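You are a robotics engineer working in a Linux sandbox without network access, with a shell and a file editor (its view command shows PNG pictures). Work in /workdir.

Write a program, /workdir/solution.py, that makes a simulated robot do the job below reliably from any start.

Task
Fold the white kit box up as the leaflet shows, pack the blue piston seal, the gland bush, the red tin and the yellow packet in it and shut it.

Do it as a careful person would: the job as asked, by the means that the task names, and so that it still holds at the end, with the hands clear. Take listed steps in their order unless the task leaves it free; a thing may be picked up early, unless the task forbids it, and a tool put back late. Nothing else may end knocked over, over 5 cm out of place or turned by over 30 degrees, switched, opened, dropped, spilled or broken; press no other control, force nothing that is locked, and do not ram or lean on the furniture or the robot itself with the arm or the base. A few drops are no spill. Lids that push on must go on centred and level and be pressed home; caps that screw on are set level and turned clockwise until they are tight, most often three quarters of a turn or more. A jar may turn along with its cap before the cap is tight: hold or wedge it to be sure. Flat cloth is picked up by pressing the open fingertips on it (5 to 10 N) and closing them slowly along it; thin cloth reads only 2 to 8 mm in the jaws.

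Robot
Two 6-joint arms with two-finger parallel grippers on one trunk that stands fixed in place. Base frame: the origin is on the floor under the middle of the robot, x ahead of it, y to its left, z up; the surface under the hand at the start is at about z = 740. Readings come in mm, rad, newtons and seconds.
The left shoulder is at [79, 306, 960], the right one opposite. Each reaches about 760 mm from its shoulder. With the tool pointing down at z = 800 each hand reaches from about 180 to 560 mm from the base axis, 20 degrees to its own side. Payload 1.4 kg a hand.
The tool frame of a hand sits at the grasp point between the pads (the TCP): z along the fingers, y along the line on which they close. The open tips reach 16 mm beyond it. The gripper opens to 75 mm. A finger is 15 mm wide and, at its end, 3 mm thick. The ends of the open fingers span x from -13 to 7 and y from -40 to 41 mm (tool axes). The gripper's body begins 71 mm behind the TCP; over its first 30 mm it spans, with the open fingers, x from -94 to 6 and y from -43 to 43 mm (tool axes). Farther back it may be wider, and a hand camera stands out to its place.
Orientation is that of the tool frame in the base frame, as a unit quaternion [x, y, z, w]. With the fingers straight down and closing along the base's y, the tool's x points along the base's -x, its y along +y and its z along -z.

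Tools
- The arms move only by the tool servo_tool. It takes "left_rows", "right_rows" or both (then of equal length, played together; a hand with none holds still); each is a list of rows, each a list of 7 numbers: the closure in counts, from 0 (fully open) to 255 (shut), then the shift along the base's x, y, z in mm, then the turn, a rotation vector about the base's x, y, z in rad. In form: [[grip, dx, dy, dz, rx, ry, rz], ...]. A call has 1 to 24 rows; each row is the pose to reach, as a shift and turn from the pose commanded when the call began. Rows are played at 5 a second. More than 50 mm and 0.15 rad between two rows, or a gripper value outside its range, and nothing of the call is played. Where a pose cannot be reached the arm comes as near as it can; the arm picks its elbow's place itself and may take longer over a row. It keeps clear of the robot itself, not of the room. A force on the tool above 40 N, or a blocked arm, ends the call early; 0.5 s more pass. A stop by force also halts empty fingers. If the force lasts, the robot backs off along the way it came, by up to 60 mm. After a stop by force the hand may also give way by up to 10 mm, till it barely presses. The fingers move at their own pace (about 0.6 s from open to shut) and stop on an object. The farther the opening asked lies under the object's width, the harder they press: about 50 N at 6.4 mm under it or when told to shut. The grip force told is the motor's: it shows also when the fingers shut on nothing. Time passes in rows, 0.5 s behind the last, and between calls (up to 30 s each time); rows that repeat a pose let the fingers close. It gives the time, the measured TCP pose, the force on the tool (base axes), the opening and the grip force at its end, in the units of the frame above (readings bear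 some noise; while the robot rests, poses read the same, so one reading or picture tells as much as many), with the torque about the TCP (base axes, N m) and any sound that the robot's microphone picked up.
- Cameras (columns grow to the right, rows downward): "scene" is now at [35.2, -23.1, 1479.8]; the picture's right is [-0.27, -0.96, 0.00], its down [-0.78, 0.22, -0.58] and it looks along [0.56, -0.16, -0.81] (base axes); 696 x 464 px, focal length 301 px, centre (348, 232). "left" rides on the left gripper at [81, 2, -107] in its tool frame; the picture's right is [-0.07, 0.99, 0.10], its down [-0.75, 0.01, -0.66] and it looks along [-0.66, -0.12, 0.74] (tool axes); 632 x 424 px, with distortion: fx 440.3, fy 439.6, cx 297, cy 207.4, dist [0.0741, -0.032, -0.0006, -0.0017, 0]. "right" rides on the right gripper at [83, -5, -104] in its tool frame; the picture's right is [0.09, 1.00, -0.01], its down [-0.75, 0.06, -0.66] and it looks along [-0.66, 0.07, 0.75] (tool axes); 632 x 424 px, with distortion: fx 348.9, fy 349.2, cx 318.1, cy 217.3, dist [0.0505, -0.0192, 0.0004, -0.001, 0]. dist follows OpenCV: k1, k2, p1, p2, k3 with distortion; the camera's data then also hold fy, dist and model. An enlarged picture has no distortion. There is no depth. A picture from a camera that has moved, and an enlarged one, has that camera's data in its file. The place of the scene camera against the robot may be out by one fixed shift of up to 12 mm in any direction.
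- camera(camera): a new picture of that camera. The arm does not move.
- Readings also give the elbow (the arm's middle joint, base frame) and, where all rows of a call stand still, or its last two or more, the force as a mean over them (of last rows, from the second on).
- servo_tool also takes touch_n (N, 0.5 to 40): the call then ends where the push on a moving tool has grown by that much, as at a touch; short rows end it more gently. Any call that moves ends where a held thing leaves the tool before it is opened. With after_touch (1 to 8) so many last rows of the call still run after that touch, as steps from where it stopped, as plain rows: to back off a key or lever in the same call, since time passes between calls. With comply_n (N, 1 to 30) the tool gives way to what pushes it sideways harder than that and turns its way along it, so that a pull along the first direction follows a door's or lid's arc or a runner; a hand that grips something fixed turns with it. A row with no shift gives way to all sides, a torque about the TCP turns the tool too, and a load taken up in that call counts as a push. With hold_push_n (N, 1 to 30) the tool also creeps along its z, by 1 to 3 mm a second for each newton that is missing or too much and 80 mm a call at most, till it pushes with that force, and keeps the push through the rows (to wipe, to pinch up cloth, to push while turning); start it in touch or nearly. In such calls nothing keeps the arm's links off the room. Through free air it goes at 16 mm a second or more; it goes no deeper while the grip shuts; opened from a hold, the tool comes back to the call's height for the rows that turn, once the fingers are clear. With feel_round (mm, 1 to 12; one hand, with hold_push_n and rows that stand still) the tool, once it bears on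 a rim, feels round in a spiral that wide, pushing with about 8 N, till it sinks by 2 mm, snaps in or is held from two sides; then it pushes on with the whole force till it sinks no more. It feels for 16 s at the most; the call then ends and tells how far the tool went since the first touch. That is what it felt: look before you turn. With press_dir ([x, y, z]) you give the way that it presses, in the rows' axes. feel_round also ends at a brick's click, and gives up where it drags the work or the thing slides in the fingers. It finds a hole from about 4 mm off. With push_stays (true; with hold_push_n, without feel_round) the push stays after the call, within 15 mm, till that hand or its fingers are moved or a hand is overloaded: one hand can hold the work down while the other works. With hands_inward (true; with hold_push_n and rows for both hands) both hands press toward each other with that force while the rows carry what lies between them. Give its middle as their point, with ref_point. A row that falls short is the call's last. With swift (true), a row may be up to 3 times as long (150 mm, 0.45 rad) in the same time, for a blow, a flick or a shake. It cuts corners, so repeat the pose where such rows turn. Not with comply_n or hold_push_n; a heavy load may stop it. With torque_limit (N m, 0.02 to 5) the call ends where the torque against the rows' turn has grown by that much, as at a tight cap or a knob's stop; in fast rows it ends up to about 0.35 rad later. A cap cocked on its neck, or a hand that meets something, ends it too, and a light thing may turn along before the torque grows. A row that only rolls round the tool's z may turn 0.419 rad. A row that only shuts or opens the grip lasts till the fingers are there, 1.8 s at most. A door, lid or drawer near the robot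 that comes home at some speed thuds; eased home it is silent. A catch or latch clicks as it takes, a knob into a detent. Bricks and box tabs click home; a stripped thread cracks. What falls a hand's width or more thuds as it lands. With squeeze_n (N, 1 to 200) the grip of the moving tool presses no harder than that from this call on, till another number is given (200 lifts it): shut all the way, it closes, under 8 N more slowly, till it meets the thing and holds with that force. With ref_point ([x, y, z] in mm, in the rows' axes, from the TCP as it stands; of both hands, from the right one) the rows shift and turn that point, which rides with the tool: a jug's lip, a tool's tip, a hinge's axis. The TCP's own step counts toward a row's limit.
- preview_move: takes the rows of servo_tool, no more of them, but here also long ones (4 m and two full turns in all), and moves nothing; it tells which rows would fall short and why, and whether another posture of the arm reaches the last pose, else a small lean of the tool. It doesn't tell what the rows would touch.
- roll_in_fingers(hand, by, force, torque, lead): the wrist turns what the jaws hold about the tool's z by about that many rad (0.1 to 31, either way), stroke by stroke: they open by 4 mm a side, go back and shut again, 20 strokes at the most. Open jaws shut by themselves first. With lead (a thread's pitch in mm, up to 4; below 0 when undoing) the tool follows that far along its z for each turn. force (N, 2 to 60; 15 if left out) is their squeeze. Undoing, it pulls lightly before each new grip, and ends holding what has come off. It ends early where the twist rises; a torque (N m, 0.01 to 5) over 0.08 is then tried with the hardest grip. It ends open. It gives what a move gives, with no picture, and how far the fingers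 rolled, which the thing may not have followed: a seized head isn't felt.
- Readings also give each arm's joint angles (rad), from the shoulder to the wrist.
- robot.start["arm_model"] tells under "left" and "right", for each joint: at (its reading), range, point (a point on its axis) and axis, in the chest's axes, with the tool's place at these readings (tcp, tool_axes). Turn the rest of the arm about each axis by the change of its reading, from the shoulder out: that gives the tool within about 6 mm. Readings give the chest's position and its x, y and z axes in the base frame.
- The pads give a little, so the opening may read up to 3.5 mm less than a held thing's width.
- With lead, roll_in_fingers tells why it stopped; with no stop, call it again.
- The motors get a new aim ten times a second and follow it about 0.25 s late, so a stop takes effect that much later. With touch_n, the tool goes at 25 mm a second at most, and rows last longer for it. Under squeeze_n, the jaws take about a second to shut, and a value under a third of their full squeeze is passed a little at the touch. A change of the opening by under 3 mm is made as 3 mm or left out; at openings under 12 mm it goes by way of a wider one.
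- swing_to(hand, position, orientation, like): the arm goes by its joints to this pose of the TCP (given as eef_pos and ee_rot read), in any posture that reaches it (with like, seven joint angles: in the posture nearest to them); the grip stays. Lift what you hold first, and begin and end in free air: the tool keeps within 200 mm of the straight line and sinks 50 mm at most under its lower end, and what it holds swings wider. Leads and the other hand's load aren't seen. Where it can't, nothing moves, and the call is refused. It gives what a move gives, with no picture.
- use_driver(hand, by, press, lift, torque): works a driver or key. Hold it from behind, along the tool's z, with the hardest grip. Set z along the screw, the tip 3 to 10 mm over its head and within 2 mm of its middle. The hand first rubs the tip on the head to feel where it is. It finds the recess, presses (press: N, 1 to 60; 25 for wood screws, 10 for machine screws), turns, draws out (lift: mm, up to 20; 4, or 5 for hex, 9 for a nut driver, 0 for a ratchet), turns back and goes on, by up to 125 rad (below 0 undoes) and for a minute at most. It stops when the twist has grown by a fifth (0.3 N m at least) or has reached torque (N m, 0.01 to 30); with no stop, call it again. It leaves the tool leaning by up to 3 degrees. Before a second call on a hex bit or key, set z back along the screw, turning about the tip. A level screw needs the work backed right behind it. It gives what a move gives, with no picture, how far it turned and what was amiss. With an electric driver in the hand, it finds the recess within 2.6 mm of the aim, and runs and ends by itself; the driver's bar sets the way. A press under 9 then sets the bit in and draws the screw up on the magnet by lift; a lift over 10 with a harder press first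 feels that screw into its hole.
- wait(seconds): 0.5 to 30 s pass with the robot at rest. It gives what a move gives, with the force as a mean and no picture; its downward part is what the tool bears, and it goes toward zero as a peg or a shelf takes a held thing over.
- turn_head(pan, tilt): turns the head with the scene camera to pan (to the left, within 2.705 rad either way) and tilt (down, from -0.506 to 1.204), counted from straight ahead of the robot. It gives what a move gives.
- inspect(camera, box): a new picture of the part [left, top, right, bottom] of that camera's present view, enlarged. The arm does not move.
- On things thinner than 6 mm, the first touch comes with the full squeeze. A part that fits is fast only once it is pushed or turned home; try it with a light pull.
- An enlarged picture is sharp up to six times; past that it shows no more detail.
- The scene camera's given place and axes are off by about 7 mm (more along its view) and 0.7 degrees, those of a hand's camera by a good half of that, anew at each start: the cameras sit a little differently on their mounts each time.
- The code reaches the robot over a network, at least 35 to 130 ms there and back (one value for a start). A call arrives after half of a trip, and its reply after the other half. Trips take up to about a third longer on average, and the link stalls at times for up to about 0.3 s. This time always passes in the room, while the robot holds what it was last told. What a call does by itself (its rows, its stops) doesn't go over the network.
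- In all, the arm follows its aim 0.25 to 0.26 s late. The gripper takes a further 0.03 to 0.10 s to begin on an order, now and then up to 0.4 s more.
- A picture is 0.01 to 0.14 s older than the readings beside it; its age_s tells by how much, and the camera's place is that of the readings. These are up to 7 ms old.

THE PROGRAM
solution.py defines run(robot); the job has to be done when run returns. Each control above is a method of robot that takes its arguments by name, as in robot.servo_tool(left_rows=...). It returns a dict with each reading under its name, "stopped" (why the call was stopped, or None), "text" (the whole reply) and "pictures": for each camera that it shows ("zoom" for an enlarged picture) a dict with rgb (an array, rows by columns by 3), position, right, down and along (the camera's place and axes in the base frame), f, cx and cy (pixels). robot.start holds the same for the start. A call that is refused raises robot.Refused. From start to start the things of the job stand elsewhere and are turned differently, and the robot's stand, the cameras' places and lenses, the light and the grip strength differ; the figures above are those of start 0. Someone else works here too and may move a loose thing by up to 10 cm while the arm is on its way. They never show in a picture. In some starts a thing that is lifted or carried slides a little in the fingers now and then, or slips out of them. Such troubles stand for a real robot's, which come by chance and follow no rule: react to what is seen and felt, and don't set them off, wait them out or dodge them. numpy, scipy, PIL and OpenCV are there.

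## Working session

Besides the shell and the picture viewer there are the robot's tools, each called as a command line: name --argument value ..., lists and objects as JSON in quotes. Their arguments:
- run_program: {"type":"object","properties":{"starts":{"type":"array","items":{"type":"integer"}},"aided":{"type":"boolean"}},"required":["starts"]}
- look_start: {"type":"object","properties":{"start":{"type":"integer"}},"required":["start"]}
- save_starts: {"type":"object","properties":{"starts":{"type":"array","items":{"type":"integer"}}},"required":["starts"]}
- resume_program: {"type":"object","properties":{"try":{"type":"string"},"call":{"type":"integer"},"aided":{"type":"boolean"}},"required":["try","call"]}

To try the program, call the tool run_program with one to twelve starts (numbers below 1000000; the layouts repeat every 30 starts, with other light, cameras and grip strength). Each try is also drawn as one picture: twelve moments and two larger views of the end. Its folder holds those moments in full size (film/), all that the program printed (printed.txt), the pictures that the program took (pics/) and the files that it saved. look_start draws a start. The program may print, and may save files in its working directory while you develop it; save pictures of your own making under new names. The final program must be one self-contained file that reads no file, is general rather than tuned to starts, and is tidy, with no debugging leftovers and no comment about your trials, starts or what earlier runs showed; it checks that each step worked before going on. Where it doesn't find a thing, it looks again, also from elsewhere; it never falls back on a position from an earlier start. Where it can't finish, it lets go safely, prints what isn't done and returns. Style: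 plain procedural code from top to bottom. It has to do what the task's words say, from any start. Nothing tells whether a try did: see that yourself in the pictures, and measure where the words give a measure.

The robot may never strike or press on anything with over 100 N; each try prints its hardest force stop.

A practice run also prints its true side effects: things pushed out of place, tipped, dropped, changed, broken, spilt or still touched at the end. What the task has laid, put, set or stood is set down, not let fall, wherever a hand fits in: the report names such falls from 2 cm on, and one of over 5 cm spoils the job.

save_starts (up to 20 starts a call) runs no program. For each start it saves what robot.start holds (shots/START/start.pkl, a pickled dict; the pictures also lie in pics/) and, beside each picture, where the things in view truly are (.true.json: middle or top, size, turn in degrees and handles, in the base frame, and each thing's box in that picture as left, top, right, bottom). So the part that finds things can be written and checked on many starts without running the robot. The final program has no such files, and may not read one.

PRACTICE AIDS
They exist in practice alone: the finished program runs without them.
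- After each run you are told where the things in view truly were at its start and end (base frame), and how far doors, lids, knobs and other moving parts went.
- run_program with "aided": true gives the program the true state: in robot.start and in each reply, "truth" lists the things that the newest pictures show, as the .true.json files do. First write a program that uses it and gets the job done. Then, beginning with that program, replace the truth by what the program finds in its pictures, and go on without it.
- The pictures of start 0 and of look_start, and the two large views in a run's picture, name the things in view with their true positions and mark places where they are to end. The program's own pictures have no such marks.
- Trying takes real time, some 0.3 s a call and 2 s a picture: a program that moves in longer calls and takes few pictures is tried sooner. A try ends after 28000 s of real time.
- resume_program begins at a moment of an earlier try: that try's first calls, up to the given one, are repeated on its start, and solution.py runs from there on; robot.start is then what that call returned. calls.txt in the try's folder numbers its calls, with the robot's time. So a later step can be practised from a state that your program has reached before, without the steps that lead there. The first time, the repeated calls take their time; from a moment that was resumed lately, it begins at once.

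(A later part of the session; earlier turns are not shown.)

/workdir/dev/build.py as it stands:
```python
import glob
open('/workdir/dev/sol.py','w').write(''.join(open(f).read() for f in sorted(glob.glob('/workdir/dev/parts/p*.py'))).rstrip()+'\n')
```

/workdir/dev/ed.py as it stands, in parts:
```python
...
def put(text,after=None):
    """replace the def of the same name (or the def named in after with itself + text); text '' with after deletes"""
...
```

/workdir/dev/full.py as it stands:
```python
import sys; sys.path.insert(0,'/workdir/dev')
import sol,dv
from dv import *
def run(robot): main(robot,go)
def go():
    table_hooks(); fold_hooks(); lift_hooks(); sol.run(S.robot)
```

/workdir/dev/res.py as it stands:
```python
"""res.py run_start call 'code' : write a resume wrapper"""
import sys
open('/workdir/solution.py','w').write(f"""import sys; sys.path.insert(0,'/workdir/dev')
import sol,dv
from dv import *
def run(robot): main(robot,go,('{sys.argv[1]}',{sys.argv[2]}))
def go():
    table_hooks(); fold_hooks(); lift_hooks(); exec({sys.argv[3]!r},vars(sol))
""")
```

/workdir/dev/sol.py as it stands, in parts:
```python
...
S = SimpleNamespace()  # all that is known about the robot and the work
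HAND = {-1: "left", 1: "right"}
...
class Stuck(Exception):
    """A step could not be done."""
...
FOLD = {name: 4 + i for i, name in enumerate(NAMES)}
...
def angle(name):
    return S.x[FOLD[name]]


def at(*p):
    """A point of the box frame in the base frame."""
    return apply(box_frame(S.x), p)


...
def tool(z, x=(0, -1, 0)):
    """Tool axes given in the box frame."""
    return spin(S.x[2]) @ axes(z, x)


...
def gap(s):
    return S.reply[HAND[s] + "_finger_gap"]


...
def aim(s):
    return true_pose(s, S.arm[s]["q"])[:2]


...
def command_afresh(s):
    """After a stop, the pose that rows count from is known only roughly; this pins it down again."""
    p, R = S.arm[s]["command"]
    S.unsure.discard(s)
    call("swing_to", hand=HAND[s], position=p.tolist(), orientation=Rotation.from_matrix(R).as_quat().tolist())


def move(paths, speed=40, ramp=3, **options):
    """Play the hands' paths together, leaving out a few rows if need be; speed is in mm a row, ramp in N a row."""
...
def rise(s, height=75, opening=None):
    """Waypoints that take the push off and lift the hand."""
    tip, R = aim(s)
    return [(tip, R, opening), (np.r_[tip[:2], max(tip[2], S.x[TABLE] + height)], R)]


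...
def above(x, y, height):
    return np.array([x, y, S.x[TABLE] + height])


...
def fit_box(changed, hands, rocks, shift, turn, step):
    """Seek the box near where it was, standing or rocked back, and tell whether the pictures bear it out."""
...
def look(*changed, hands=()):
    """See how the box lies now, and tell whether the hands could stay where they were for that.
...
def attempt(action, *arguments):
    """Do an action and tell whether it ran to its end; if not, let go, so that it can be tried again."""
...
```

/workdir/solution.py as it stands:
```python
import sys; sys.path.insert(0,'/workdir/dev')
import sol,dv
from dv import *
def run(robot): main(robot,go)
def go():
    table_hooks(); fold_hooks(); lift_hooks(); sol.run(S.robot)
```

```bash
cd /workdir && cat dev/parts/p1.py
```

```text
"""Fold the flat kit box, pack the four parts in it and shut it.

Lengths are in mm, forces in N and fold angles in degrees. A hand is named by
its side s: -1 is left, +1 is right. The box frame has its origin under the
middle of the floor panel, x to the right, y toward the lid and z up.
"""
import re
from types import SimpleNamespace

import cv2
import numpy as np
from scipy.ndimage import binary_fill_holes, distance_transform_edt, label, map_coordinates
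from scipy.optimize import linear_sum_assignment, lsq_linear
from scipy.spatial.transform import Rotation

S = SimpleNamespace()  # all that is known about the robot and the work
HAND = {-1: "left", 1: "right"}
Z = np.array([0, 0, 1.0])
rad, deg, norm = np.radians, np.degrees, np.linalg.norm


class Stuck(Exception):
    """A step could not be done."""


# ---------------------------------------------------------------- geometry


def sn(a):
    return np.sin(rad(a))


def cs(a):
    return np.cos(rad(a))


def wrap(a):
    return (a + 180) % 360 - 180


def unit(v):
    v = np.asarray(v, float)
    return v / (norm(v, axis=-1, keepdims=True) + 1e-12)


def bearing_of(v):
    return deg(np.arctan2(v[1], v[0]))


def rot(v):
    """The rotation matrix of a rotation vector (rad)."""
    return cv2.Rodrigues(np.array(v, float))[0]


def rotvec(R):
    return Rotation.from_matrix(R).as_rotvec()


def spin(a):
    return rot([0, 0, rad(a)])


def axes(z, x):
    """Tool axes with z as given and x as near to the given way as can be."""
    z = unit(z)
    x = unit(np.array(x, float) - z * (z @ x))
    return np.c_[x, np.cross(z, x), z]


def about(point, turn):
    """The 4 x 4 motion that turns about a point (rotation vector in degrees)."""
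    M = np.eye(4)
    M[:3, :3] = rot(rad(turn))
    M[:3, 3] = point - M[:3, :3] @ point
    return M


def apply(M, p):
    return np.asarray(p, float) @ M[:3, :3].T + M[:3, 3]


# ---------------------------------------------------------------- the box

CARD = 1.4  # half the card's thickness


def mirrored(half):
    return half + [(-x, y) for x, y in half[::-1]]


def make_panels():
    """name: (parent, point on the crease, crease axis, outline when flat)"""
    panels = {
        "floor": (None, None, None, mirrored([(86.5, -74), (86.5, 74)])),
        "front": ("floor", (0, -74), (-1, 0), mirrored([(87.4, -119), (87.4, -79), (86, -74)])),
        "top": ("front", (0, -119), (-1, 0), mirrored([(83.1, -125.9), (83.1, -119)])),
        "inner": ("top", (0, -125.9), (-1, 0), mirrored(
            [(29.7, -167.5), (32, -170.5), (62.6, -170.5), (64.6, -167.5), (80.3, -167.5), (83.1, -125.9)])),
        "back": ("floor", (0, 74), (1, 0), mirrored([(86, 74), (86, 119.1)])),
        "lid": ("back", (0, 119.1), (1, 0), mirrored([(82.1, 119.1), (82.1, 256.4), (76.8, 257.6)])),
        "flap": ("lid", (0, 257.6), (1, 0), mirrored([(76.8, 257.6), (65.2, 293.1)])),
    }
    for s in (-1, 1):
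        for name, parent, point, axis, outline in [
            ("side", "floor", (s * 86.5, 0), (0, -s), [(86.5, -70.8), (130.6, -70.8), (130.6, 70.8), (86.5, 70.8)]),
            ("front ear", ("side", s), (0, -70.8), (-1, 0),
             [(89.2, -70.8), (89.2, -128.3), (118.8, -128.3), (128.7, -108.3), (128.7, -70.8)]),
            ("back ear", ("side", s), (0, 70.8), (1, 0),
             [(128.7, 70.8), (128.7, 103), (118.8, 123), (89.2, 123), (89.2, 70.8)]),
            ("wing", "lid", (s * 82.1, 0), (0, -s),
             [(82.1, 125), (88.9, 126.8), (97.6, 132.6), (108.6, 146.8), (118.3, 165.5), (118.3, 235.7),
              (82.1, 249.6)]),
        ]:
            panels[name, s] = (parent, point, axis, [(s * x, y) for x, y in outline][::s])
    return panels


PANELS = make_panels()
NAMES = list(PANELS)

# What is estimated from the pictures lies in one vector, S.x: the box's x, y and
# yaw, the table's height, how far the tray is rocked back, the fold angles, the
# error of the scene camera and, for each arm, the errors of its joints (0:6),
# of its stand (6:11) and of its camera's mount (11:17), and its sag (17:20).
TABLE, ROCK = 3, 4
FOLD = {name: 4 + i for i, name in enumerate(NAMES)}
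UPRIGHT = [FOLD[name] for name in NAMES if isinstance(name, tuple)]  # folds that spring back to upright at most
SCENE = slice(19, 25)
ARM = {-1: slice(25, 45), 1: slice(45, 65)}
SPREAD = np.r_[0, 0, 0, 10, np.zeros(15), [9] * 3, [.7] * 3,
               ([2.5] * 6 + [8, 8, 3, .3, .3] + [4] * 3 + [.5] * 3 + [1] * 3) * 2]


def box_frame(x):
    M = np.eye(4)
    M[:3, :3] = spin(x[2])
    M[:3, 3] = x[0], x[1], x[TABLE]
    return M


def panel_frames(x):
    """For each panel, the motion from the flat blank to where it is."""
    F = [box_frame(x) @ about([0, 74, CARD], [-x[ROCK], 0, 0])]
    for name in NAMES[1:]:
        parent, point, axis, _ = PANELS[name]
        F.append(F[NAMES.index(parent)] @ about([*point, CARD], np.array([*axis, 0]) * x[FOLD[name]]))
    return np.array(F)


def angle(name):
    return S.x[FOLD[name]]


def at(*p):
    """A point of the box frame in the base frame."""
    return apply(box_frame(S.x), p)


def along(*v):
    """A direction of the box frame in the base frame."""
    return spin(S.x[2]) @ np.array(v, float)


def tool(z, x=(0, -1, 0)):
    """Tool axes given in the box frame."""
    return spin(S.x[2]) @ axes(z, x)


# ---------------------------------------------------------------- the arms

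JOINTS = [0, 1, 3, 4, 5, 6]
TIP = np.array([0, 0, 16.0])  # the fingertips in the tool frame
STIFFNESS = np.array([80, 80, 80, 10, 10, 10]) * 1e3  # of the joints, N mm / rad
MARGINS = rad([[3, 3, 22, 3, 3, 3], [-3] * 6])  # kept from the joints' limits
LAG = np.array([4, 13, 11, 7, 7, 8]) * 1e-3  # by how much friction keeps a joint back, rad


def arm_model(start, s):
    m, chest = start["arm_model"][HAND[s]], np.array(start["chest position"])
    return dict(at=np.array(m["at"])[JOINTS], range=np.array(m["range"])[JOINTS].T,
                point=np.array(m["point"])[JOINTS] + chest, axis=unit(np.array(m["axis"])[JOINTS]),
                tcp=m["tcp"] + chest, R=Rotation.from_matrix(np.array(m["tool_axes"]).T).as_matrix())


def forward(s, q):
    """The TCP, the tool's axes and each joint's point and axis at these joint angles."""
    m, R, t, points, lines = S.model[s], np.eye(3), np.zeros(3), [], []
    for point, axis, a in zip(m["point"], m["axis"], q - m["at"]):
        points.append(R @ point + t)
        lines.append(R @ axis)
        R = R @ rot(axis * a)
        t = points[-1] - R @ point
    return R @ m["tcp"] + t, R @ m["R"], np.array(points), np.array(lines)


def inverse(s, p, R, q, limits=(-9, 9)):
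    """Joint angles near q that bring the fingertips exactly, and the tool's axes nearly, to a pose of the TCP."""
    for k in range(60):
        p0, R0, points, lines = forward(s, q)
        weight = 200 if k < 8 else 25
        e = np.r_[p - p0 + (R - R0) @ TIP, weight * rotvec(R @ R0.T)]
        J = np.c_[np.cross(lines, p0 + R0 @ TIP - points), weight * lines]
        step, low, high = np.linalg.solve(J @ J.T + 25 * np.eye(6), J @ e), limits[0] - q, limits[1] - q
        if ((step < low) | (step > high)).any():
            step = lsq_linear(np.vstack([J.T, 5 * np.eye(6)]), np.r_[e, np.zeros(6)], (low, high), "bvls").x
        if abs(e).max() < .02 or k > 8 and abs(step).max() < 1e-4:
            break
        q = np.clip(q + step * min(1, .3 / (abs(step).max() + 1e-9)), *limits)
    return q, norm(e[:3]), deg(norm(e[3:]) / weight)


def stand(s, x):
    """Where the arm's stand truly is, as a motion from where it is said to be."""
    c = x[ARM[s]]
    M = about(S.model[s]["point"][0], [c[9], c[10], 0])
    M[:3, 3] += c[6:9]
    return M


def joint_errors(s, q, x):
    c = x[ARM[s]]
    p, R, points, lines = forward(s, q)
    lever = (np.cross(p + R @ [-40, 0, -130] - points, -Z) * lines).sum(1) / 300
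    return rad(c[:6] + lever * c[[17, 17, 18, 19, 19, 19]])


def true_pose(s, q, x=None):
    """The fingertips, the tool's axes and the joints as they truly lie at these joint readings."""
    x = S.x if x is None else x
    M = stand(s, x)
    p, R, points, _ = forward(s, q + joint_errors(s, q, x))
    return apply(M, p + R @ TIP), M[:3, :3] @ R, apply(M, points)


def true_inverse(s, tip, R, q):
    """The joint readings for a true pose, and by how many degrees the tool has to lean away from it."""
    M, limits = np.linalg.inv(stand(s, S.x)), S.model[s]["range"] + MARGINS
    for _ in range(2):
        errors = joint_errors(s, q, S.x)
        q, miss, lean = inverse(s, apply(M, tip - R @ TIP), M[:3, :3] @ R, q + errors, limits + errors)
        q = q - errors
    return q, lean if miss < 4 else 180


def read_pose(s):
    return np.array(S.reply[HAND[s] + "_eef_pos"]), Rotation.from_quat(S.reply[HAND[s] + "_ee_rot"]).as_matrix()


def read_joints(s):
    return inverse(s, *read_pose(s), np.array(S.reply[HAND[s] + "_joint angles"])[JOINTS])[0]


def gap(s):
    return S.reply[HAND[s] + "_finger_gap"]


def tip_now(s):
    return true_pose(s, read_joints(s))[0]


def aim(s):
    return true_pose(s, S.arm[s]["q"])[:2]


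def tip_jacobian(s, q):
    p, R, points, lines = forward(s, q)
    return np.cross(lines, p + R @ TIP - points)


def stiffness(s):
    J = tip_jacobian(s, S.arm[s]["q"])
    return np.linalg.inv(J.T @ (J / STIFFNESS[:, None]))


def push_now(s):
    """The force with which the fingertips press, from how far they trail their command."""
    return S.arm[s]["push"] + stiffness(s) @ (aim(s)[0] - tip_now(s))


def call(name, **arguments):
    reply = getattr(S.robot, name)(**arguments)
    if "left_eef_pos" in reply:
        S.reply = reply
        S.clicks += sum(line.count("click") for line in reply["text"].split("\n") if "heard" in line)
    return reply


def plan(paths, speed, ramp):
    """Each arm's state at every row along paths of (tip, tool axes[, opening[, push]])."""
    here = {s: (*aim(s), S.arm[s]["gap"], S.arm[s]["push"]) for s in paths}
    state, rows = S.arm, []
    for k in range(max(map(len, paths.values()))):
        there, n = {}, 1
        for s, path in paths.items():
            tip, R, opening, push = (*path[min(k, len(path) - 1)], None, None)[:4]
            a = here[s]
            b = there[s] = tip, R, a[2] if opening is None else opening, 0 * Z if push is None else push
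            n = max(n, norm(b[0] - a[0]) / speed, norm(rotvec(R @ a[1].T)) / .13, norm(b[3] - a[3]) / ramp)
        for u in np.linspace(0, 1, int(np.ceil(n - .01)) + 1)[1:]:
            state = dict(state)
            for s, old in state.items():
                q, opening, push = old["q"], old["gap"], old["push"]
                if s in paths:
                    a, b = here[s], there[s]
                    tip, opening, push = (a[j] + (b[j] - a[j]) * u for j in (0, 2, 3))
                    q, lean = true_inverse(s, tip, rot(u * rotvec(b[1] @ a[1].T)) @ a[1], q)
                    if lean > 30:
                        raise Stuck(f"the {HAND[s]} hand cannot reach {tip.round()}")
                lag = np.clip(old["lag"] + 2 * (q - old["q"]), -LAG, LAG)
                low, high = S.model[s]["range"]
                command = np.clip(q + lag + tip_jacobian(s, q) @ push / STIFFNESS, low + .04, high - .04)
                state[s] = dict(q=q, lag=lag, gap=opening, push=push, command=forward(s, command)[:2])
            rows.append(state)
        here = there
    return rows


def make_rows(states, hands):
    """The arguments of one call that plays the first states, and for each row the number of its state."""
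    rows, index = {s: [] for s in hands}, []
    last = {s: S.arm[s]["command"] for s in hands}
    for j, state in enumerate(states):
        step = {s: (state[s]["command"][0] - last[s][0], rotvec(state[s]["command"][1] @ last[s][1].T)) for s in hands}
        n = int(max(max(norm(d) / 48, norm(w) / .135) for d, w in step.values())) + 1
        if index and (len(index) + n > 24 or max(norm(r[-1][4:]) for r in rows.values()) > 1.4):
            break
        for s in hands:
            p, R = S.arm[s]["command"]
            for u in np.linspace(0, 1, n + 1)[1:]:
                rows[s].append([round(255 * (1 - state[s]["gap"] / 75))] + np.r_[
                    last[s][0] + u * step[s][0] - p, rotvec(rot(u * step[s][1]) @ last[s][1] @ R.T)].tolist())
            last[s] = state[s]["command"]
        index += [j] * n
    return {HAND[s] + "_rows": r for s, r in rows.items()}, index


def command_afresh(s):
    """After a stop, the pose that rows count from is known only roughly; this pins it down again."""
    p, R = S.arm[s]["command"]
    S.unsure.discard(s)
    call("swing_to", hand=HAND[s], position=p.tolist(), orientation=Rotation.from_matrix(R).as_quat().tolist())


def move(paths, speed=40, ramp=3, **options):
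    """Play the hands' paths together, leaving out a few rows if need be; speed is in mm a row, ramp in N a row."""
    states, hands, stops, left_out = plan(paths, speed, ramp), list(paths), 0, 0
    at_rest = {s: read_pose(s) for s in HAND if s not in paths}
    while states:
        rows, index = make_rows(states, hands)
        short = re.search(r"row (\d+): ([^;]*)", call("preview_move", **rows)["text"])
        if short:
            del states[index[int(short.group(1)) - 1]]
            left_out += 1
            if left_out > 5:
                raise Stuck(short.group(2))
            continue
        stopped = call("servo_tool", **rows, **options)["stopped"]
        row = re.search(r"row (\d+)", stopped or "")
        j = index[min(len(index), int(row.group(1))) - 1] if row else index[-1]
        S.arm, states = {s: dict(a) for s, a in states[j].items()}, states[j + (not stopped):]
        if stopped:
            hands, stops, options, S.unsure = list(HAND), stops + 1, {}, set(HAND)
            for s in HAND:
                S.arm[s]["command"] = at_rest.get(s, read_pose(s))
            if "left the tool" not in stopped or stops > 3:
                for s in HAND:
                    S.arm[s].update(q=read_joints(s), push=0 * Z)
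                raise Stuck(stopped)
    for s in S.unsure & set(paths):
        if S.arm[s]["gap"] > 70 and aim(s)[0][2] > S.x[TABLE] + 60:
            command_afresh(s)


def go(s, *path, **options):
    move({s: path}, **options)


def rise(s, height=75, opening=None):
    """Waypoints that take the push off and lift the hand."""
    tip, R = aim(s)
    return [(tip, R, opening), (np.r_[tip[:2], max(tip[2], S.x[TABLE] + height)], R)]
```

```bash
cd /workdir && cat dev/parts/p8.py dev/parts/p9.py
```

```text
# ---------------------------------------------------------------- the steps of the leaflet


def let_go():
    """Set down what is held, open the jaws, draw them back and lift both hands."""
    for s in HAND:
        try:
            tip, R = aim(s)
            if S.held.pop(s, None) and gap(s) > 20:
                tip = above(*tip[:2], 8)
                go(s, (tip, R), speed=12)
            go(s, *[(tip, R, min(75, gap(s) + 14))] * 3, (tip - 40 * R[:, 2], R), speed=15, ramp=6, squeeze_n=200)
            go(s, *rise(s, 90), speed=15)
            command_afresh(s)
        except (Stuck, S.robot.Refused) as trouble:
            print("while letting go:", trouble)


def attempt(action, *arguments):
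    """Do an action and tell whether it ran to its end; if not, let go, so that it can be tried again."""
    try:
        action(*arguments)
        return True
    except (Stuck, S.robot.Refused) as trouble:
        print(f"{action.__name__}: {trouble}")
        let_go()
        return False


def make_room():
    """Set aside what is in the way and slide the blank to where both hands can work on it."""
    for _ in range(20):
        strokes = route(S.place)
        if not attempt(advance_blank, strokes):
            clear_view(-1, 1)
            see_blank()
            find_parts(PARTS)
        elif not strokes:
            return
    raise Stuck("the blank does not slide to its place")


def look_at_front(s, *changed):
    go(s, *rise(s, 80), (at(s * 135, -115, 80), tool(-Z, [s, -.2, 0]), 75))
    look(*changed, hands=[s])


def put_side_up(s):
    side = "side", s
    for inward in (10, 12, 8, 14) * 3:
        if angle(side) < 11:
            attempt(lift_side, s, inward)
            look((side, -2, 60), hands=[s])
        else:
            attempt(fold_side, s)
            look((side, 10, 130), (("front ear", s), -70, 30), (("back ear", s), -70, 30), hands=[s])
        if angle(side) > 74:
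            return
    raise Stuck(f"the {HAND[s]} side does not stay up")


def turn_ears_in(s):
    ears = ("front ear", s), ("back ear", s)
    for _ in range(4):
        attempt(fold_ears, s)
        look((("side", s), 55, 115), *[(ear, 0, 150) for ear in ears], hands=[s])
        if min(map(angle, ears)) > 74:
            return
    raise Stuck(f"the {HAND[s]} ears do not stay in")


def put_front_up(s):
    """Break the front wall's lower and upper crease, in the order in which they give, and raise it."""
    for inward in (11, 12, 13, 12, 14, 15) * 3:
        if angle("top") > 14:
            attempt(raise_front, s)
            look_at_front(s, ("front", 0, 80), ("top", 0, 55))
        else:
            attempt(crease_top, s) if angle("front") > 33 else attempt(lift_front, s, inward)
            look_at_front(s, ("front", -2, 55), ("top", -2, 55))
        if angle("top") > 14 and angle("front") > 28:
            return
    raise Stuck("the front wall does not stay up")


def lock_front(s):
    before = S.clicks
    for tries in range(6):
        if attempt(roll_front, s):
            attempt(latch_front, s)
        if S.clicks < before + 2:
            look_at_front(s, ("front", 20, 95), ("top", 10, 100), ("inner", 0, 110))
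        if S.clicks >= before + 2 or tries > 1 and angle("front") > 80 and sum(map(angle, FRONT)) > 255:
            S.x[[FOLD[name] for name in FRONT]] = 89.5, 83, 97
            S.x[[FOLD[name, k] for name in ("side", "front ear") for k in HAND]] = 89.5
            go(s, *rise(s, 80), (at(s * 110, -70, 80), aim(s)[1]), speed=20)
            look(("front", 20, 95), hands=HAND)
            if angle("front") > 80:
                return
            before = S.clicks
            look_at_front(s, ("front", 20, 95), ("top", 10, 100), ("inner", 0, 110))
    raise Stuck("the front wall's tabs do not click home")


def put_lid_up(s):
    for _ in range(4):
        if attempt(take_lid, s) if angle("back") > 20 else attempt(tip_box, -s) and attempt(raise_lid, s):
            attempt(twist_wings, s)
        look(("back", 0, 70), (("wing", -1), 0, 100), (("wing", 1), 0, 100), hands=HAND)
        if min(angle(("wing", k)) for k in HAND) > 25:
            return
    raise Stuck("the lid does not come up")


def bend_flap(s):
    for _ in range(4):
        attempt(twist_flap, s)
        look(("back", 10, 60), ("flap", 0, 120), hands=[s])
        if angle("flap") > 50:
            return
    raise Stuck("the lid's flap does not stay bent")


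def stand_wing_up(s):
    for _ in range(5):
        park(s)
        if attempt(lay_lid, -s) and look(("back", angle("back") - 15, angle("back") + 10)):
            done = attempt(fold_wing, s)
            if look((("wing", s), 30, 115), hands=[s]) and done:
                attempt(let_lid_up, -s)
        if angle(("wing", s)) > 80:
            return
    raise Stuck(f"the lid's {HAND[s]} wing does not stay up")


def fold_box():
    for s in (-1, 1):
        put_side_up(s)
    for s in (1, -1):
        turn_ears_in(s)
    put_front_up(-1)
    lock_front(-1)
    put_lid_up(1)
    bend_flap(1)
    for s in (-1, 1):
        stand_wing_up(s)
    park(-1)
    set_tray_down(1)
    S.x[ROCK] = 0
    park(1)
    look(("back", 10, 60), hands=HAND)


def pack(name):
    taken = see_packed()
    for _ in range(6):
        if not attempt(carry_in, name, free_spot(name, taken)):
            clear_view(-1, 1)
            look()
        if see_packed().sum() > taken.sum() + 250:
            return
        find_parts([name])
    raise Stuck(f"the {name} cannot be brought into the box")


def shut_box(s):
    look(("back", 15, 60), hands=HAND)
    for _ in range(3):
        attempt(shut_lid, s)
        S.x[FOLD["flap"]] = 86
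        move({k: rise(k, 130) + [(at(k * 150, -20, z), tool(-Z, [k, -1, 0]), 75) for z in (130, 50)] for k in HAND})
        if not fit_box([("back", 60, 100), ("lid", 30, 105)], HAND, [0], 24, 12, 4):
            look(("back", 25, 95), ("lid", 0, 100), ("flap", 10, 90), hands=HAND)
        if angle("back") + angle("lid") > 174:
            return
    raise Stuck("the lid does not stay shut")

# ---------------------------------------------------------------- the job


def begin(robot):
    S.robot, S.reply, S.clicks = robot, robot.start, 0
    S.model = {s: arm_model(robot.start, s) for s in HAND}
    S.x, S.cov = np.zeros(len(SPREAD)), np.diag(SPREAD ** 2)
    S.x[2], S.x[TABLE] = -90, 740
    S.arm, S.mount, S.parts, S.held, S.unsure = {}, {}, {}, {}, set()
    for s in HAND:
        p, R = read_pose(s)
        picture = robot.start["pictures"][HAND[s]]
        S.arm[s] = dict(q=read_joints(s), lag=np.zeros(6), gap=75, push=0 * Z, command=(p, R))
        S.mount[s] = (picture["position"] - p) @ R, R.T @ picture_axes(picture)


def run(robot):
    begin(robot)
    left_to_do = ["fold the box", *[f"pack the {name}" for name in SPOTS], "shut the box"]
    try:
        survey()
        make_room()
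        calibrate()
        fold_box()
        left_to_do.pop(0)
        for name in SPOTS:
            pack(name)
            left_to_do.pop(0)
        shut_box(-1)
        print("The box is folded, packed and shut.")
    except (Stuck, robot.Refused) as trouble:
        print(f"Gave up because {trouble}. Not done: {', '.join(left_to_do)}.")
        let_go()
    attempt(clear_view, -1, 1)
```

```bash
cd /workdir && cat dev/parts/p3.py && cat dev/ed.py
```

```text
# ---------------------------------------------------------------- getting to know the robot and the table


def upright(heading, lean=0):
    """Tool axes pointing down, leaning toward the heading, with the camera looking that way."""
    return spin(heading) @ axes([sn(lean), 0, -cs(lean)], [-1, 0, 0])


def above(x, y, height):
    return np.array([x, y, S.x[TABLE] + height])


def clear_view(*hands):
    """Take the hands out to the sides."""
    move({s: rise(s, 170) + [(above(220, -s * 520, 220), upright(-s * 30))] for s in hands})


def stand_back(s):
    """Take a hand out of the other one's way."""
    aside = 265 + max(0, -s * S.lid_place[1])
    if -s * aim(s)[0][1] < aside:
        go(s, *rise(s, 90))
        travel(s, above(330, -s * (aside + 60), 120), upright(0))


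def steady(view):
    """Take a hand's view of the box into the estimate, first seeking how the camera is truly turned."""
    s, (eye, _) = view["side"], camera_pose(view, S.x)
    wide = 9 if S.cov[ARM[s], ARM[s]][5, 5] > 3 else 3
    turns = np.stack(np.meshgrid(*[np.linspace(-wide, wide, 15)] * 3), -1).reshape(-1, 3)
    motions = np.array([about(eye, turn) for turn in turns])
    best = motions[support(view, S.x, wide * 1.2, motions).argmax()]
    P = visible_edges(view, S.x, *camera_pose(view, S.x))[1][::6]
    if len(P) < 8:
        return False
    seen, x = project(view, *camera_pose(view, S.x), apply(best, P)), S.x
    for _ in range(3):
        u = project(view, *camera_pose(view, x), P)
        J = np.array([(project(view, *camera_pose(view, x + d), P) - u).ravel() / .01 for d in .01 * np.eye(len(x))])
        x = S.x + S.cov @ J @ np.linalg.solve(J.T @ S.cov @ J + 400 * np.eye(u.size), (seen - u).ravel() + (x - S.x) @ J)
    x, cov, share = refine([view], S.x, S.cov, (14, 10, 7, 4, 2, 1.2, 1.2), x)
    if share > .55:
        S.x, S.cov = x, cov
    return share > .55


def see_blank():
    """Find the flat blank anywhere on the table."""
    for _ in range(3):
        S.overview = take(0)
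        x, _, _ = refine([S.overview], find_blank(S.overview), loosen({0: 20, 1: 20, 2: 5}), (10, 7, 5))
        view = take(0, edge_points(x, S.overview["position"])[0])
        x, cov, share = refine([view], np.r_[x[:3], S.x[3:]], loosen({0: 20, 1: 20, 2: 5}), start=x)
        if share > .6:
            S.x, S.cov = x, cov
            return
        clear_view(-1, 1)
    raise Stuck("the flat box is not to be seen")


def survey():
    """Find the blank, and learn roughly from it how the arms and the cameras are off."""
    clear_view(-1, 1)
    call("turn_head", pan=0, tilt=1.05)
    see_blank()
    map_table(S.overview)
    S.place = choose_place()
    S.lid_place = choose_lid_place()
    find_parts(PARTS)
    for x, y, height, lean in [(250, 380, 200, 10), (370, 330, 170, 0), (290, 190, 130, 0)]:
        paths = {}
        for s in HAND:
            d = at(0, 40, 0) - above(x, -s * y, 0)
            paths[s] = [(above(x, -s * y, height), upright(np.clip(bearing_of(d), -75, 75), lean))]
        move(paths)
        for s in HAND:
            if not steady(take(s)):
                see_blank()


def feel_height(s):
    """Touch the card with upright fingertips, to learn how high they truly are."""
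    def height(x):
        return true_pose(s, read_joints(s), x)[0][2] - x[TABLE]

    for _ in range(2):
        R = tool(-Z, [s * .3, -1, 0])
        go(s, *[(at(s * 110, 0, z), R, 0) for z in (25, 15, 8, 3)], *[(at(s * 110, 0, 3), R, 0, -9 * Z)] * 2, speed=20)
        J = np.array([(height(S.x + d) - height(S.x)) / .01 for d in .01 * np.eye(len(S.x))])
        gain, miss = S.cov @ J / (J @ S.cov @ J + .5), 2.4 - height(S.x)
        S.x, S.cov = S.x + gain * miss, S.cov - np.outer(gain, J @ S.cov)
        if abs(miss) < 3:
            break
    park(s)


def calibrate():
    """Look at the blank from the postures of the work to come, to learn exactly where the fingertips are."""
    park(-1, 1)
    for x, y, height, inward, ahead, camera in [(125, -90, 60, 10, 0, 125), (125, -110, 50, 22, 12, 90), (75, -40, 45, 31, 12, 25),
                                                (90, 70, 70, 48, 18, 0), (95, 130, 50, 30, 20, 0), (130, -20, 70, 0, 0, 0)]:
        move({s: [(at(s * x, y, height), tool([-s * sn(inward), sn(ahead), -cs(inward)], [s * sn(camera), -cs(camera), 0]), 75)]
              for s in HAND})
        for s in HAND:
            if not steady(take(s)):
                see_blank()
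    for s in HAND:
        feel_height(s)


def fit_box(changed, hands, rocks, shift, turn, step):
    """Seek the box near where it was, standing or rocked back, and tell whether the pictures bear it out."""
    spread, start, fits = np.r_[6, 6, 3, np.zeros(len(S.x) - 3)], S.x.copy(), []
    spread[ROCK:SCENE.start] = abs(start[ROCK:SCENE.start]) > 10
    for name, low, high in changed:
        start[FOLD[name]], spread[FOLD[name]] = (low + high) / 2, min(5, (high - low) / 8)
    P = edge_points(start, S.overview["position"])[0][(EDGES[:, 2] < 150) | (start[FOLD["back"]] > 10)]
    views = [take(0, np.vstack([P + d * (shift + 5) for d in np.vstack([np.eye(3), -np.eye(3)])]))]
    views += [take(s) for s in hands]
    for rock in rocks:
        start[ROCK], start[FOLD["back"]], spread[ROCK] = rock, rock or start[FOLD["back"]], rock > 0
        x = seek_pose(views, start, shift, turn, step)
        for reaches in [(6, 4, 3), (2.5, 2, 2)]:
            for fold in changed:
                x = seek_angle(views, x, *fold)
            x, _, share = refine(views, x, np.diag(spread ** 2), reaches, play=2)
        fits.append((share, x))
    share, x = max(fits, key=lambda fit: fit[0])
    x[UPRIGHT] = np.minimum(x[UPRIGHT], 93)
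    if share > .5:
        S.x = x
    return share > .5


def look(*changed, hands=()):
    """See how the box lies now, and tell whether the hands could stay where they were for that.

    For each fold that may have moved much, changed holds its name and its lowest and highest angle.
    """
    rocks = {S.x[ROCK], .88 * S.x[ROCK]}
    if fit_box(changed, hands, rocks, 24, 12, 4) or fit_box(changed, hands, rocks, 128, 32, 8):
        return True
    let_go()
    clear_view(-1, 1)
    if not fit_box(changed, (), {k * angle("back") * (angle("back") > 10) for k in (0, .88, 1)}, 160, 48, 8):
        raise Stuck("the box is not to be seen")
    return False
import glob,re
def files(): return sorted(glob.glob('/workdir/dev/parts/p*.py'))
def sub(a,b):
    hit=[f for f in files() if a in open(f).read()]
    assert len(hit)==1 and open(hit[0]).read().count(a)==1,('not unique',a,hit)
    s=open(hit[0]).read(); open(hit[0],'w').write(s.replace(a,b)); build()
def put(text,after=None):
    """replace the def of the same name (or the def named in after with itself + text); text '' with after deletes"""
    text=text.strip('\n'); name=after or re.match(r'def (\w+)',text).group(1)
    for f in files():
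        s=open(f).read(); m=re.search(r'^def %s\(.*?(?=\n\n\n|\n*\Z)'%name,s,re.S|re.M)
        if m:
            new=s[:m.start()-3]+s[m.end():] if not text else s[:m.end()]+'\n\n\n'+text+s[m.end():] if after else s[:m.start()]+text+s[m.end():]
            open(f,'w').write(new); return build()
    raise KeyError(name)
def build(): exec(open('/workdir/dev/build.py').read())
if __name__=='__main__':
    import sys; s=open('/workdir/dev/sol.py').read()
    for n in sys.argv[1:]: print(re.search(r'^def %s\(.*?(?=\n\n\n|\n*\Z)'%n,s,re.S|re.M).group(0))
```

```bash
cd /workdir
cd dev && python3 - <<'E'
from ed import *
put('''
def let_go():
    """Stop pushing with both hands at once, set down what is held, open the jaws, draw them back and lift them."""
    for s in HAND:
        try:
            pushing = {k: [aim(k)] for k in HAND if S.arm[k]["push"].any()}
            if pushing:
                move(pushing, ramp=6)
            tip, R = aim(s)
            if S.held.pop(s, None) and gap(s) > 20:
                tip = above(*tip[:2], 8)
                go(s, (tip, R), speed=12)
            go(s, *[(tip, R, min(75, gap(s) + 14))] * 3, (tip - 40 * R[:, 2], R), speed=15, ramp=6, squeeze_n=200)
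            go(s, *rise(s, 90), speed=15)
            command_afresh(s)
        except (Stuck, S.robot.Refused) as trouble:
            print("while letting go:", trouble)
''')
put('''
def shut_box(s):
    look(("back", 15, 60), hands=HAND)
    for _ in range(3):
        seen = False
        if attempt(shut_lid, s):
            S.x[FOLD["flap"]] = 86
            move({k: rise(k, 130) + [(at(k * 150, -20, z), tool(-Z, [k, -1, 0]), 75) for z in (130, 50)] for k in HAND})
            seen = fit_box([("back", 60, 100), ("lid", 30, 105)], HAND, [0], 24, 12, 4)
        if not seen:
            look(("back", 25, 95), ("lid", 0, 100), ("flap", 10, 90), hands=HAND)
        if angle("back") + angle("lid") > 174:
            return
    raise Stuck("the lid does not stay shut")
''')
E
cd .. && python3 dev/res.py 089_start22 312 'put_front_up(-1)'
```

```text
(no output)
```

resume_program --try "089_start22" --call 312 --aided true

```text
start 22: the program ran to its end; ended at 331 s after 49 calls; force stops 0; side effects: sk box is still touched; picture: runs/090_start22/film.png
truly, at the start (base frame, mm): white kit box middle [340.0, -20.0, 736.0], turned -100.0 degrees; blue piston seal middle [418.0, -414.0, 742.0], turned -35.0 degrees; white kit box inside top [342.0, -20.0, 737.0], turned -100.0 degrees; gland bush middle [289.0, 243.0, 744.0], turned 32.0 degrees; red tin middle [433.0, -277.0, 743.0], turned -138.0 degrees; yellow packet middle [449.0, 254.0, 744.0], turned 166.0 degrees; white kit box left side middle [359.0, 88.0, 736.0], turned to 0.0 degrees (shut 90.0, open 0.0); white kit box left front ear middle [261.0, 105.0, 736.0], turned to -0.0 degrees (shut 90.0, open 0.0); white kit box front wall middle [245.0, -3.0, 736.0], turned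 to -0.0 degrees (shut 90.0, open 0.0); white kit box left back ear middle [454.0, 71.0, 736.0], turned to 0.0 degrees (shut 90.0, open 0.0); white kit box wall top middle [219.0, 2.0, 736.0], turned to -0.0 degrees (shut 90.0, open 0.0); white kit box right side middle [321.0, -127.0, 736.0], turned to 0.0 degrees (shut 90.0, open 0.0); white kit box inner wall middle [194.0, 6.0, 736.0], turned to -0.0 degrees (shut 90.0, open 0.0); white kit box back wall middle [435.0, -36.0, 736.0], turned to -0.0 degrees (shut 90.0, open 0.0); white kit box right back ear middle [416.0, -144.0, 736.0], turned to 0.0 degrees (shut 90.0, open 0.0); white kit box right front ear middle [223.0, -110.0, 736.0], turned to -0.0 degrees (shut 90.0, open 0.0)
truly, at the end (base frame, mm): white kit box middle [424.0, -34.0, 736.0], turned -99.0 degrees; white kit box inside top [426.0, -34.0, 737.0], turned -99.0 degrees; gland bush middle [289.0, 243.0, 744.0], turned 32.0 degrees; red tin middle [433.0, -277.0, 743.0], turned -138.0 degrees; yellow packet middle [449.0, 254.0, 744.0], turned 166.0 degrees; white kit box right back ear middle [485.0, -105.0, 758.0], turned to 89.8 degrees (shut 90.0, open 0.0); white kit box back wall middle [519.0, -48.0, 736.0], turned to 0.0 degrees (shut 90.0, open 0.0); white kit box right side middle [411.0, -119.0, 759.0], turned to 90.1 degrees (shut 90.0, open 0.0); white kit box left back ear middle [503.0, 16.0, 758.0], turned to 89.7 degrees (shut 90.0, open 0.0); white kit box left side middle [437.0, 52.0, 759.0], turned to 90.8 degrees (shut 90.0, open 0.0); white kit box right front ear middle [345.0, -80.0, 758.0], turned to 90.3 degrees (shut 90.0, open 0.0); white kit box left front ear middle [363.0, 34.0, 758.0], turned to 91.0 degrees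 (shut 90.0, open 0.0); white kit box front wall middle [334.0, -20.0, 751.0], turned to 43.0 degrees (shut 90.0, open 0.0); white kit box wall top middle [317.0, -17.0, 770.0], turned to 24.9 degrees (shut 90.0, open 0.0); white kit box inner wall middle [308.0, -16.0, 794.0], turned to 0.6 degrees (shut 90.0, open 0.0); white kit box lid middle [610.0, -62.0, 736.0], turned to -0.0 degrees (shut 90.0, open 0.0)
truly, parts that move: white kit box left side turns from 90 (shut) to 0 (open) degrees: 0 at the start, 0 to 160.8 on the way, 90.8 at the end; white kit box left front ear turns from 90 (shut) to 0 (open) degrees: -0 at the start, -77.7 to 172 on the way, 91 at the end; white kit box front wall turns from 90 (shut) to 0 (open) degrees: -0 at the start, -0 to 88.4 on the way, 43 at the end; white kit box left back ear turns from 90 (shut) to 0 (open) degrees: 0 at the start, -77.7 to 172 on the way, 89.7 at the end; white kit box wall top turns from 90 (shut) to 0 (open) degrees: -0 at the start, -0 to 50.6 on the way, 24.9 at the end; white kit box right side turns from 90 (shut) to 0 (open) degrees: 0 at the start, 0 to 160.7 on the way, 90.1 at the end; white kit box inner wall turns from 90 (shut) to 0 (open) degrees: -0 at the start, -6.6 to 16 on the way, 0.6 at the end; white kit box back wall turns from 90 (shut) to 0 (open) degrees: -0 at the start, -0 to -0 on the way, 0 at the end
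```

```bash
cd /workdir && python3 dev/lg.py 90 -v; cp dev/full.py solution.py
```

```text
== start22 ^6; 343:F0 T25; 348lt; 361:F43 T25; 361 end real57 t331 [424 -34 -99 0] F43 T25
```

run_program --starts '[22,23,24,26,27,28,29,39,48,33,43,44]' --aided true

```text
start 22: the simulator could not run this start; take another

start 23: the simulator could not run this start; take another

start 24: the simulator could not run this start; take another

start 26: the simulator could not run this start; take another

start 27: the simulator could not run this start; take another

start 28: the simulator could not run this start; take another

start 29: the simulator could not run this start; take another

start 39: the simulator could not run this start; take another

start 48: the simulator could not run this start; take another

start 33: the simulator could not run this start; take another

start 43: the simulator could not run this start; take another

start 44: the simulator could not run this start; take another
```

```bash
cd /workdir && python3 dev/lg.py 91
```

```text
== start22 place [420 -40 -99]; D; T; D; ^21; 123:L6; ^54; 143:L50; ^29; 210:R9; ^60; 230:R47
== start23 place [430 0 -96]; g42; g41; T; T; D; ^45; 201:L18; ^11; 256:R0; ^44; 276:R19
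== start24 place [452 10 -93]; g47; g42; D; T; g42; g41; D; D; T; D
== start26 place [430 0 -96]; g40; g38; g42; D; T; D; ^28; 246:L10; ^42; 264:L18; ^20
== start27 place [430 0 -96]; 
  16 unsteady 1 0.96
 ; g44; g48; D; ^24; 187:L9; ^37; 203:L15; ^25; 262:R10; ^72
== start28 place [452 50 -99]; g42; g37; T; g48; D; D; T; D; ^24; 260:L10; ^88; 278:L46
== start29 place [430 0 -96]; 
  20 unsteady 1 0.94
 ; g42; g46; D; ^43; 173:L17; 207:L91 LF-40 LB-40; ^46; 236:R24
== start33 place [420 -110 -96]; g45; g41; g39; 
  NOTE 153 heard: thud
 ; T; T; ^29; 242:L9; ^46; 260:L50
== start39 place [430 0 -96]; 
  20 unsteady 1 0.86
 ; 
  PRINT advance_blank: the yellow packet is not in the jaws
 ; g55; g47; T; D; D; ^22; 286:L8; ^49; 306:L45
== start43 place [430 0 -96]; 
  20 unsteady 1 0.91
 ; g50; D; T; D; ^23; 162:L6; ^64; 186:L54; ^25; 247:R8; ^41; 265:R17
== start44 place [430 0 -96]; g38; g48; g46; D; T; D; ^29; 270:L9; ^39; 290:L16
== start48 place [430 -130 -102]; g39; T; D; ^25; 144:L7; ^41; 158:L17; ^23; 219:R8; ^61; 235:R41
```

```bash
cd /workdir; df -h . /tmp | cat; free -m; du -sh runs; ls -la runs/091_start22 | head -20; tail -3 runs/091_start22/log.txt; ps aux --sort=-rss | head -5 | cut -c1-200
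```

```text
Filesystem      Size  Used Avail Use% Mounted on
/dev/vda        252G   11G   71G  14% /
/dev/vda        252G   11G   71G  14% /
               total        used        free      shared  buff/cache   available
Mem:            3984         369        3169          13         701        3615
Swap:              0           0           0
9.3G	runs
total 44
drwxr-xr-x   4 agent agent  4096 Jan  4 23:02 .
drwxr-xr-x 176 agent agent  4096 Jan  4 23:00 ..
drwxr-xr-x   2 agent agent 16384 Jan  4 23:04 .link
-rw-r--r--   1 agent agent   855 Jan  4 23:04 log.txt
-rw-r--r--   1 agent agent  4232 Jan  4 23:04 looks.pkl
drwxr-xr-x   2 agent agent  4096 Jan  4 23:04 pics
-rw-r--r--   1 agent agent     0 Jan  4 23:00 printed.txt
-rw-r--r--   1 agent agent   182 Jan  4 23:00 solution.py
210 look t176 0.95 [-6.8 -1.2  0. ] R9/9
LIFT 12 15 18 24 31 34 60
230 look t189 0.82 [-6.6 -0.6  0.1] R44/47
USER       PID %CPU %MEM    VSZ   RSS TTY      STAT START   TIME COMMAND
root         1  0.3  0.3  68552 15228 ?        S<Ll 12:08   2:35 /process_api --firecracker-init --addr 0.0.0.0:2024 --max-ws-buffer-size 32768 --block-local-connections --log-vsock-port 5002 --contro
agent      450  0.0  0.1   6156  5160 ?        Ss   12:08   0:01 bash /dev/fd/3
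agent    15098  0.0  0.1   7112  4232 ?        R    23:04   0:00 ps aux --sort=-rss
```

```bash
cd /workdir && dmesg 2>/dev/null | tail -3; ls -la --time-style=full-iso runs/091_*/log.txt | awk '{print $7,$9}'; ls runs/091_start22/.link | tail -3
```

```text
23:04:06.267777024 runs/091_start22/log.txt
23:03:53.827776499 runs/091_start23/log.txt
23:03:51.843776415 runs/091_start24/log.txt
23:04:15.588348468 runs/091_start26/log.txt
23:04:15.275777404 runs/091_start27/log.txt
23:04:12.623777292 runs/091_start28/log.txt
23:03:56.083776594 runs/091_start29/log.txt
23:04:12.483777286 runs/091_start33/log.txt
23:04:12.623777292 runs/091_start39/log.txt
23:04:12.411777283 runs/091_start43/log.txt
23:03:53.743776495 runs/091_start44/log.txt
23:03:52.555776445 runs/091_start48/log.txt
call99
pid
up
```

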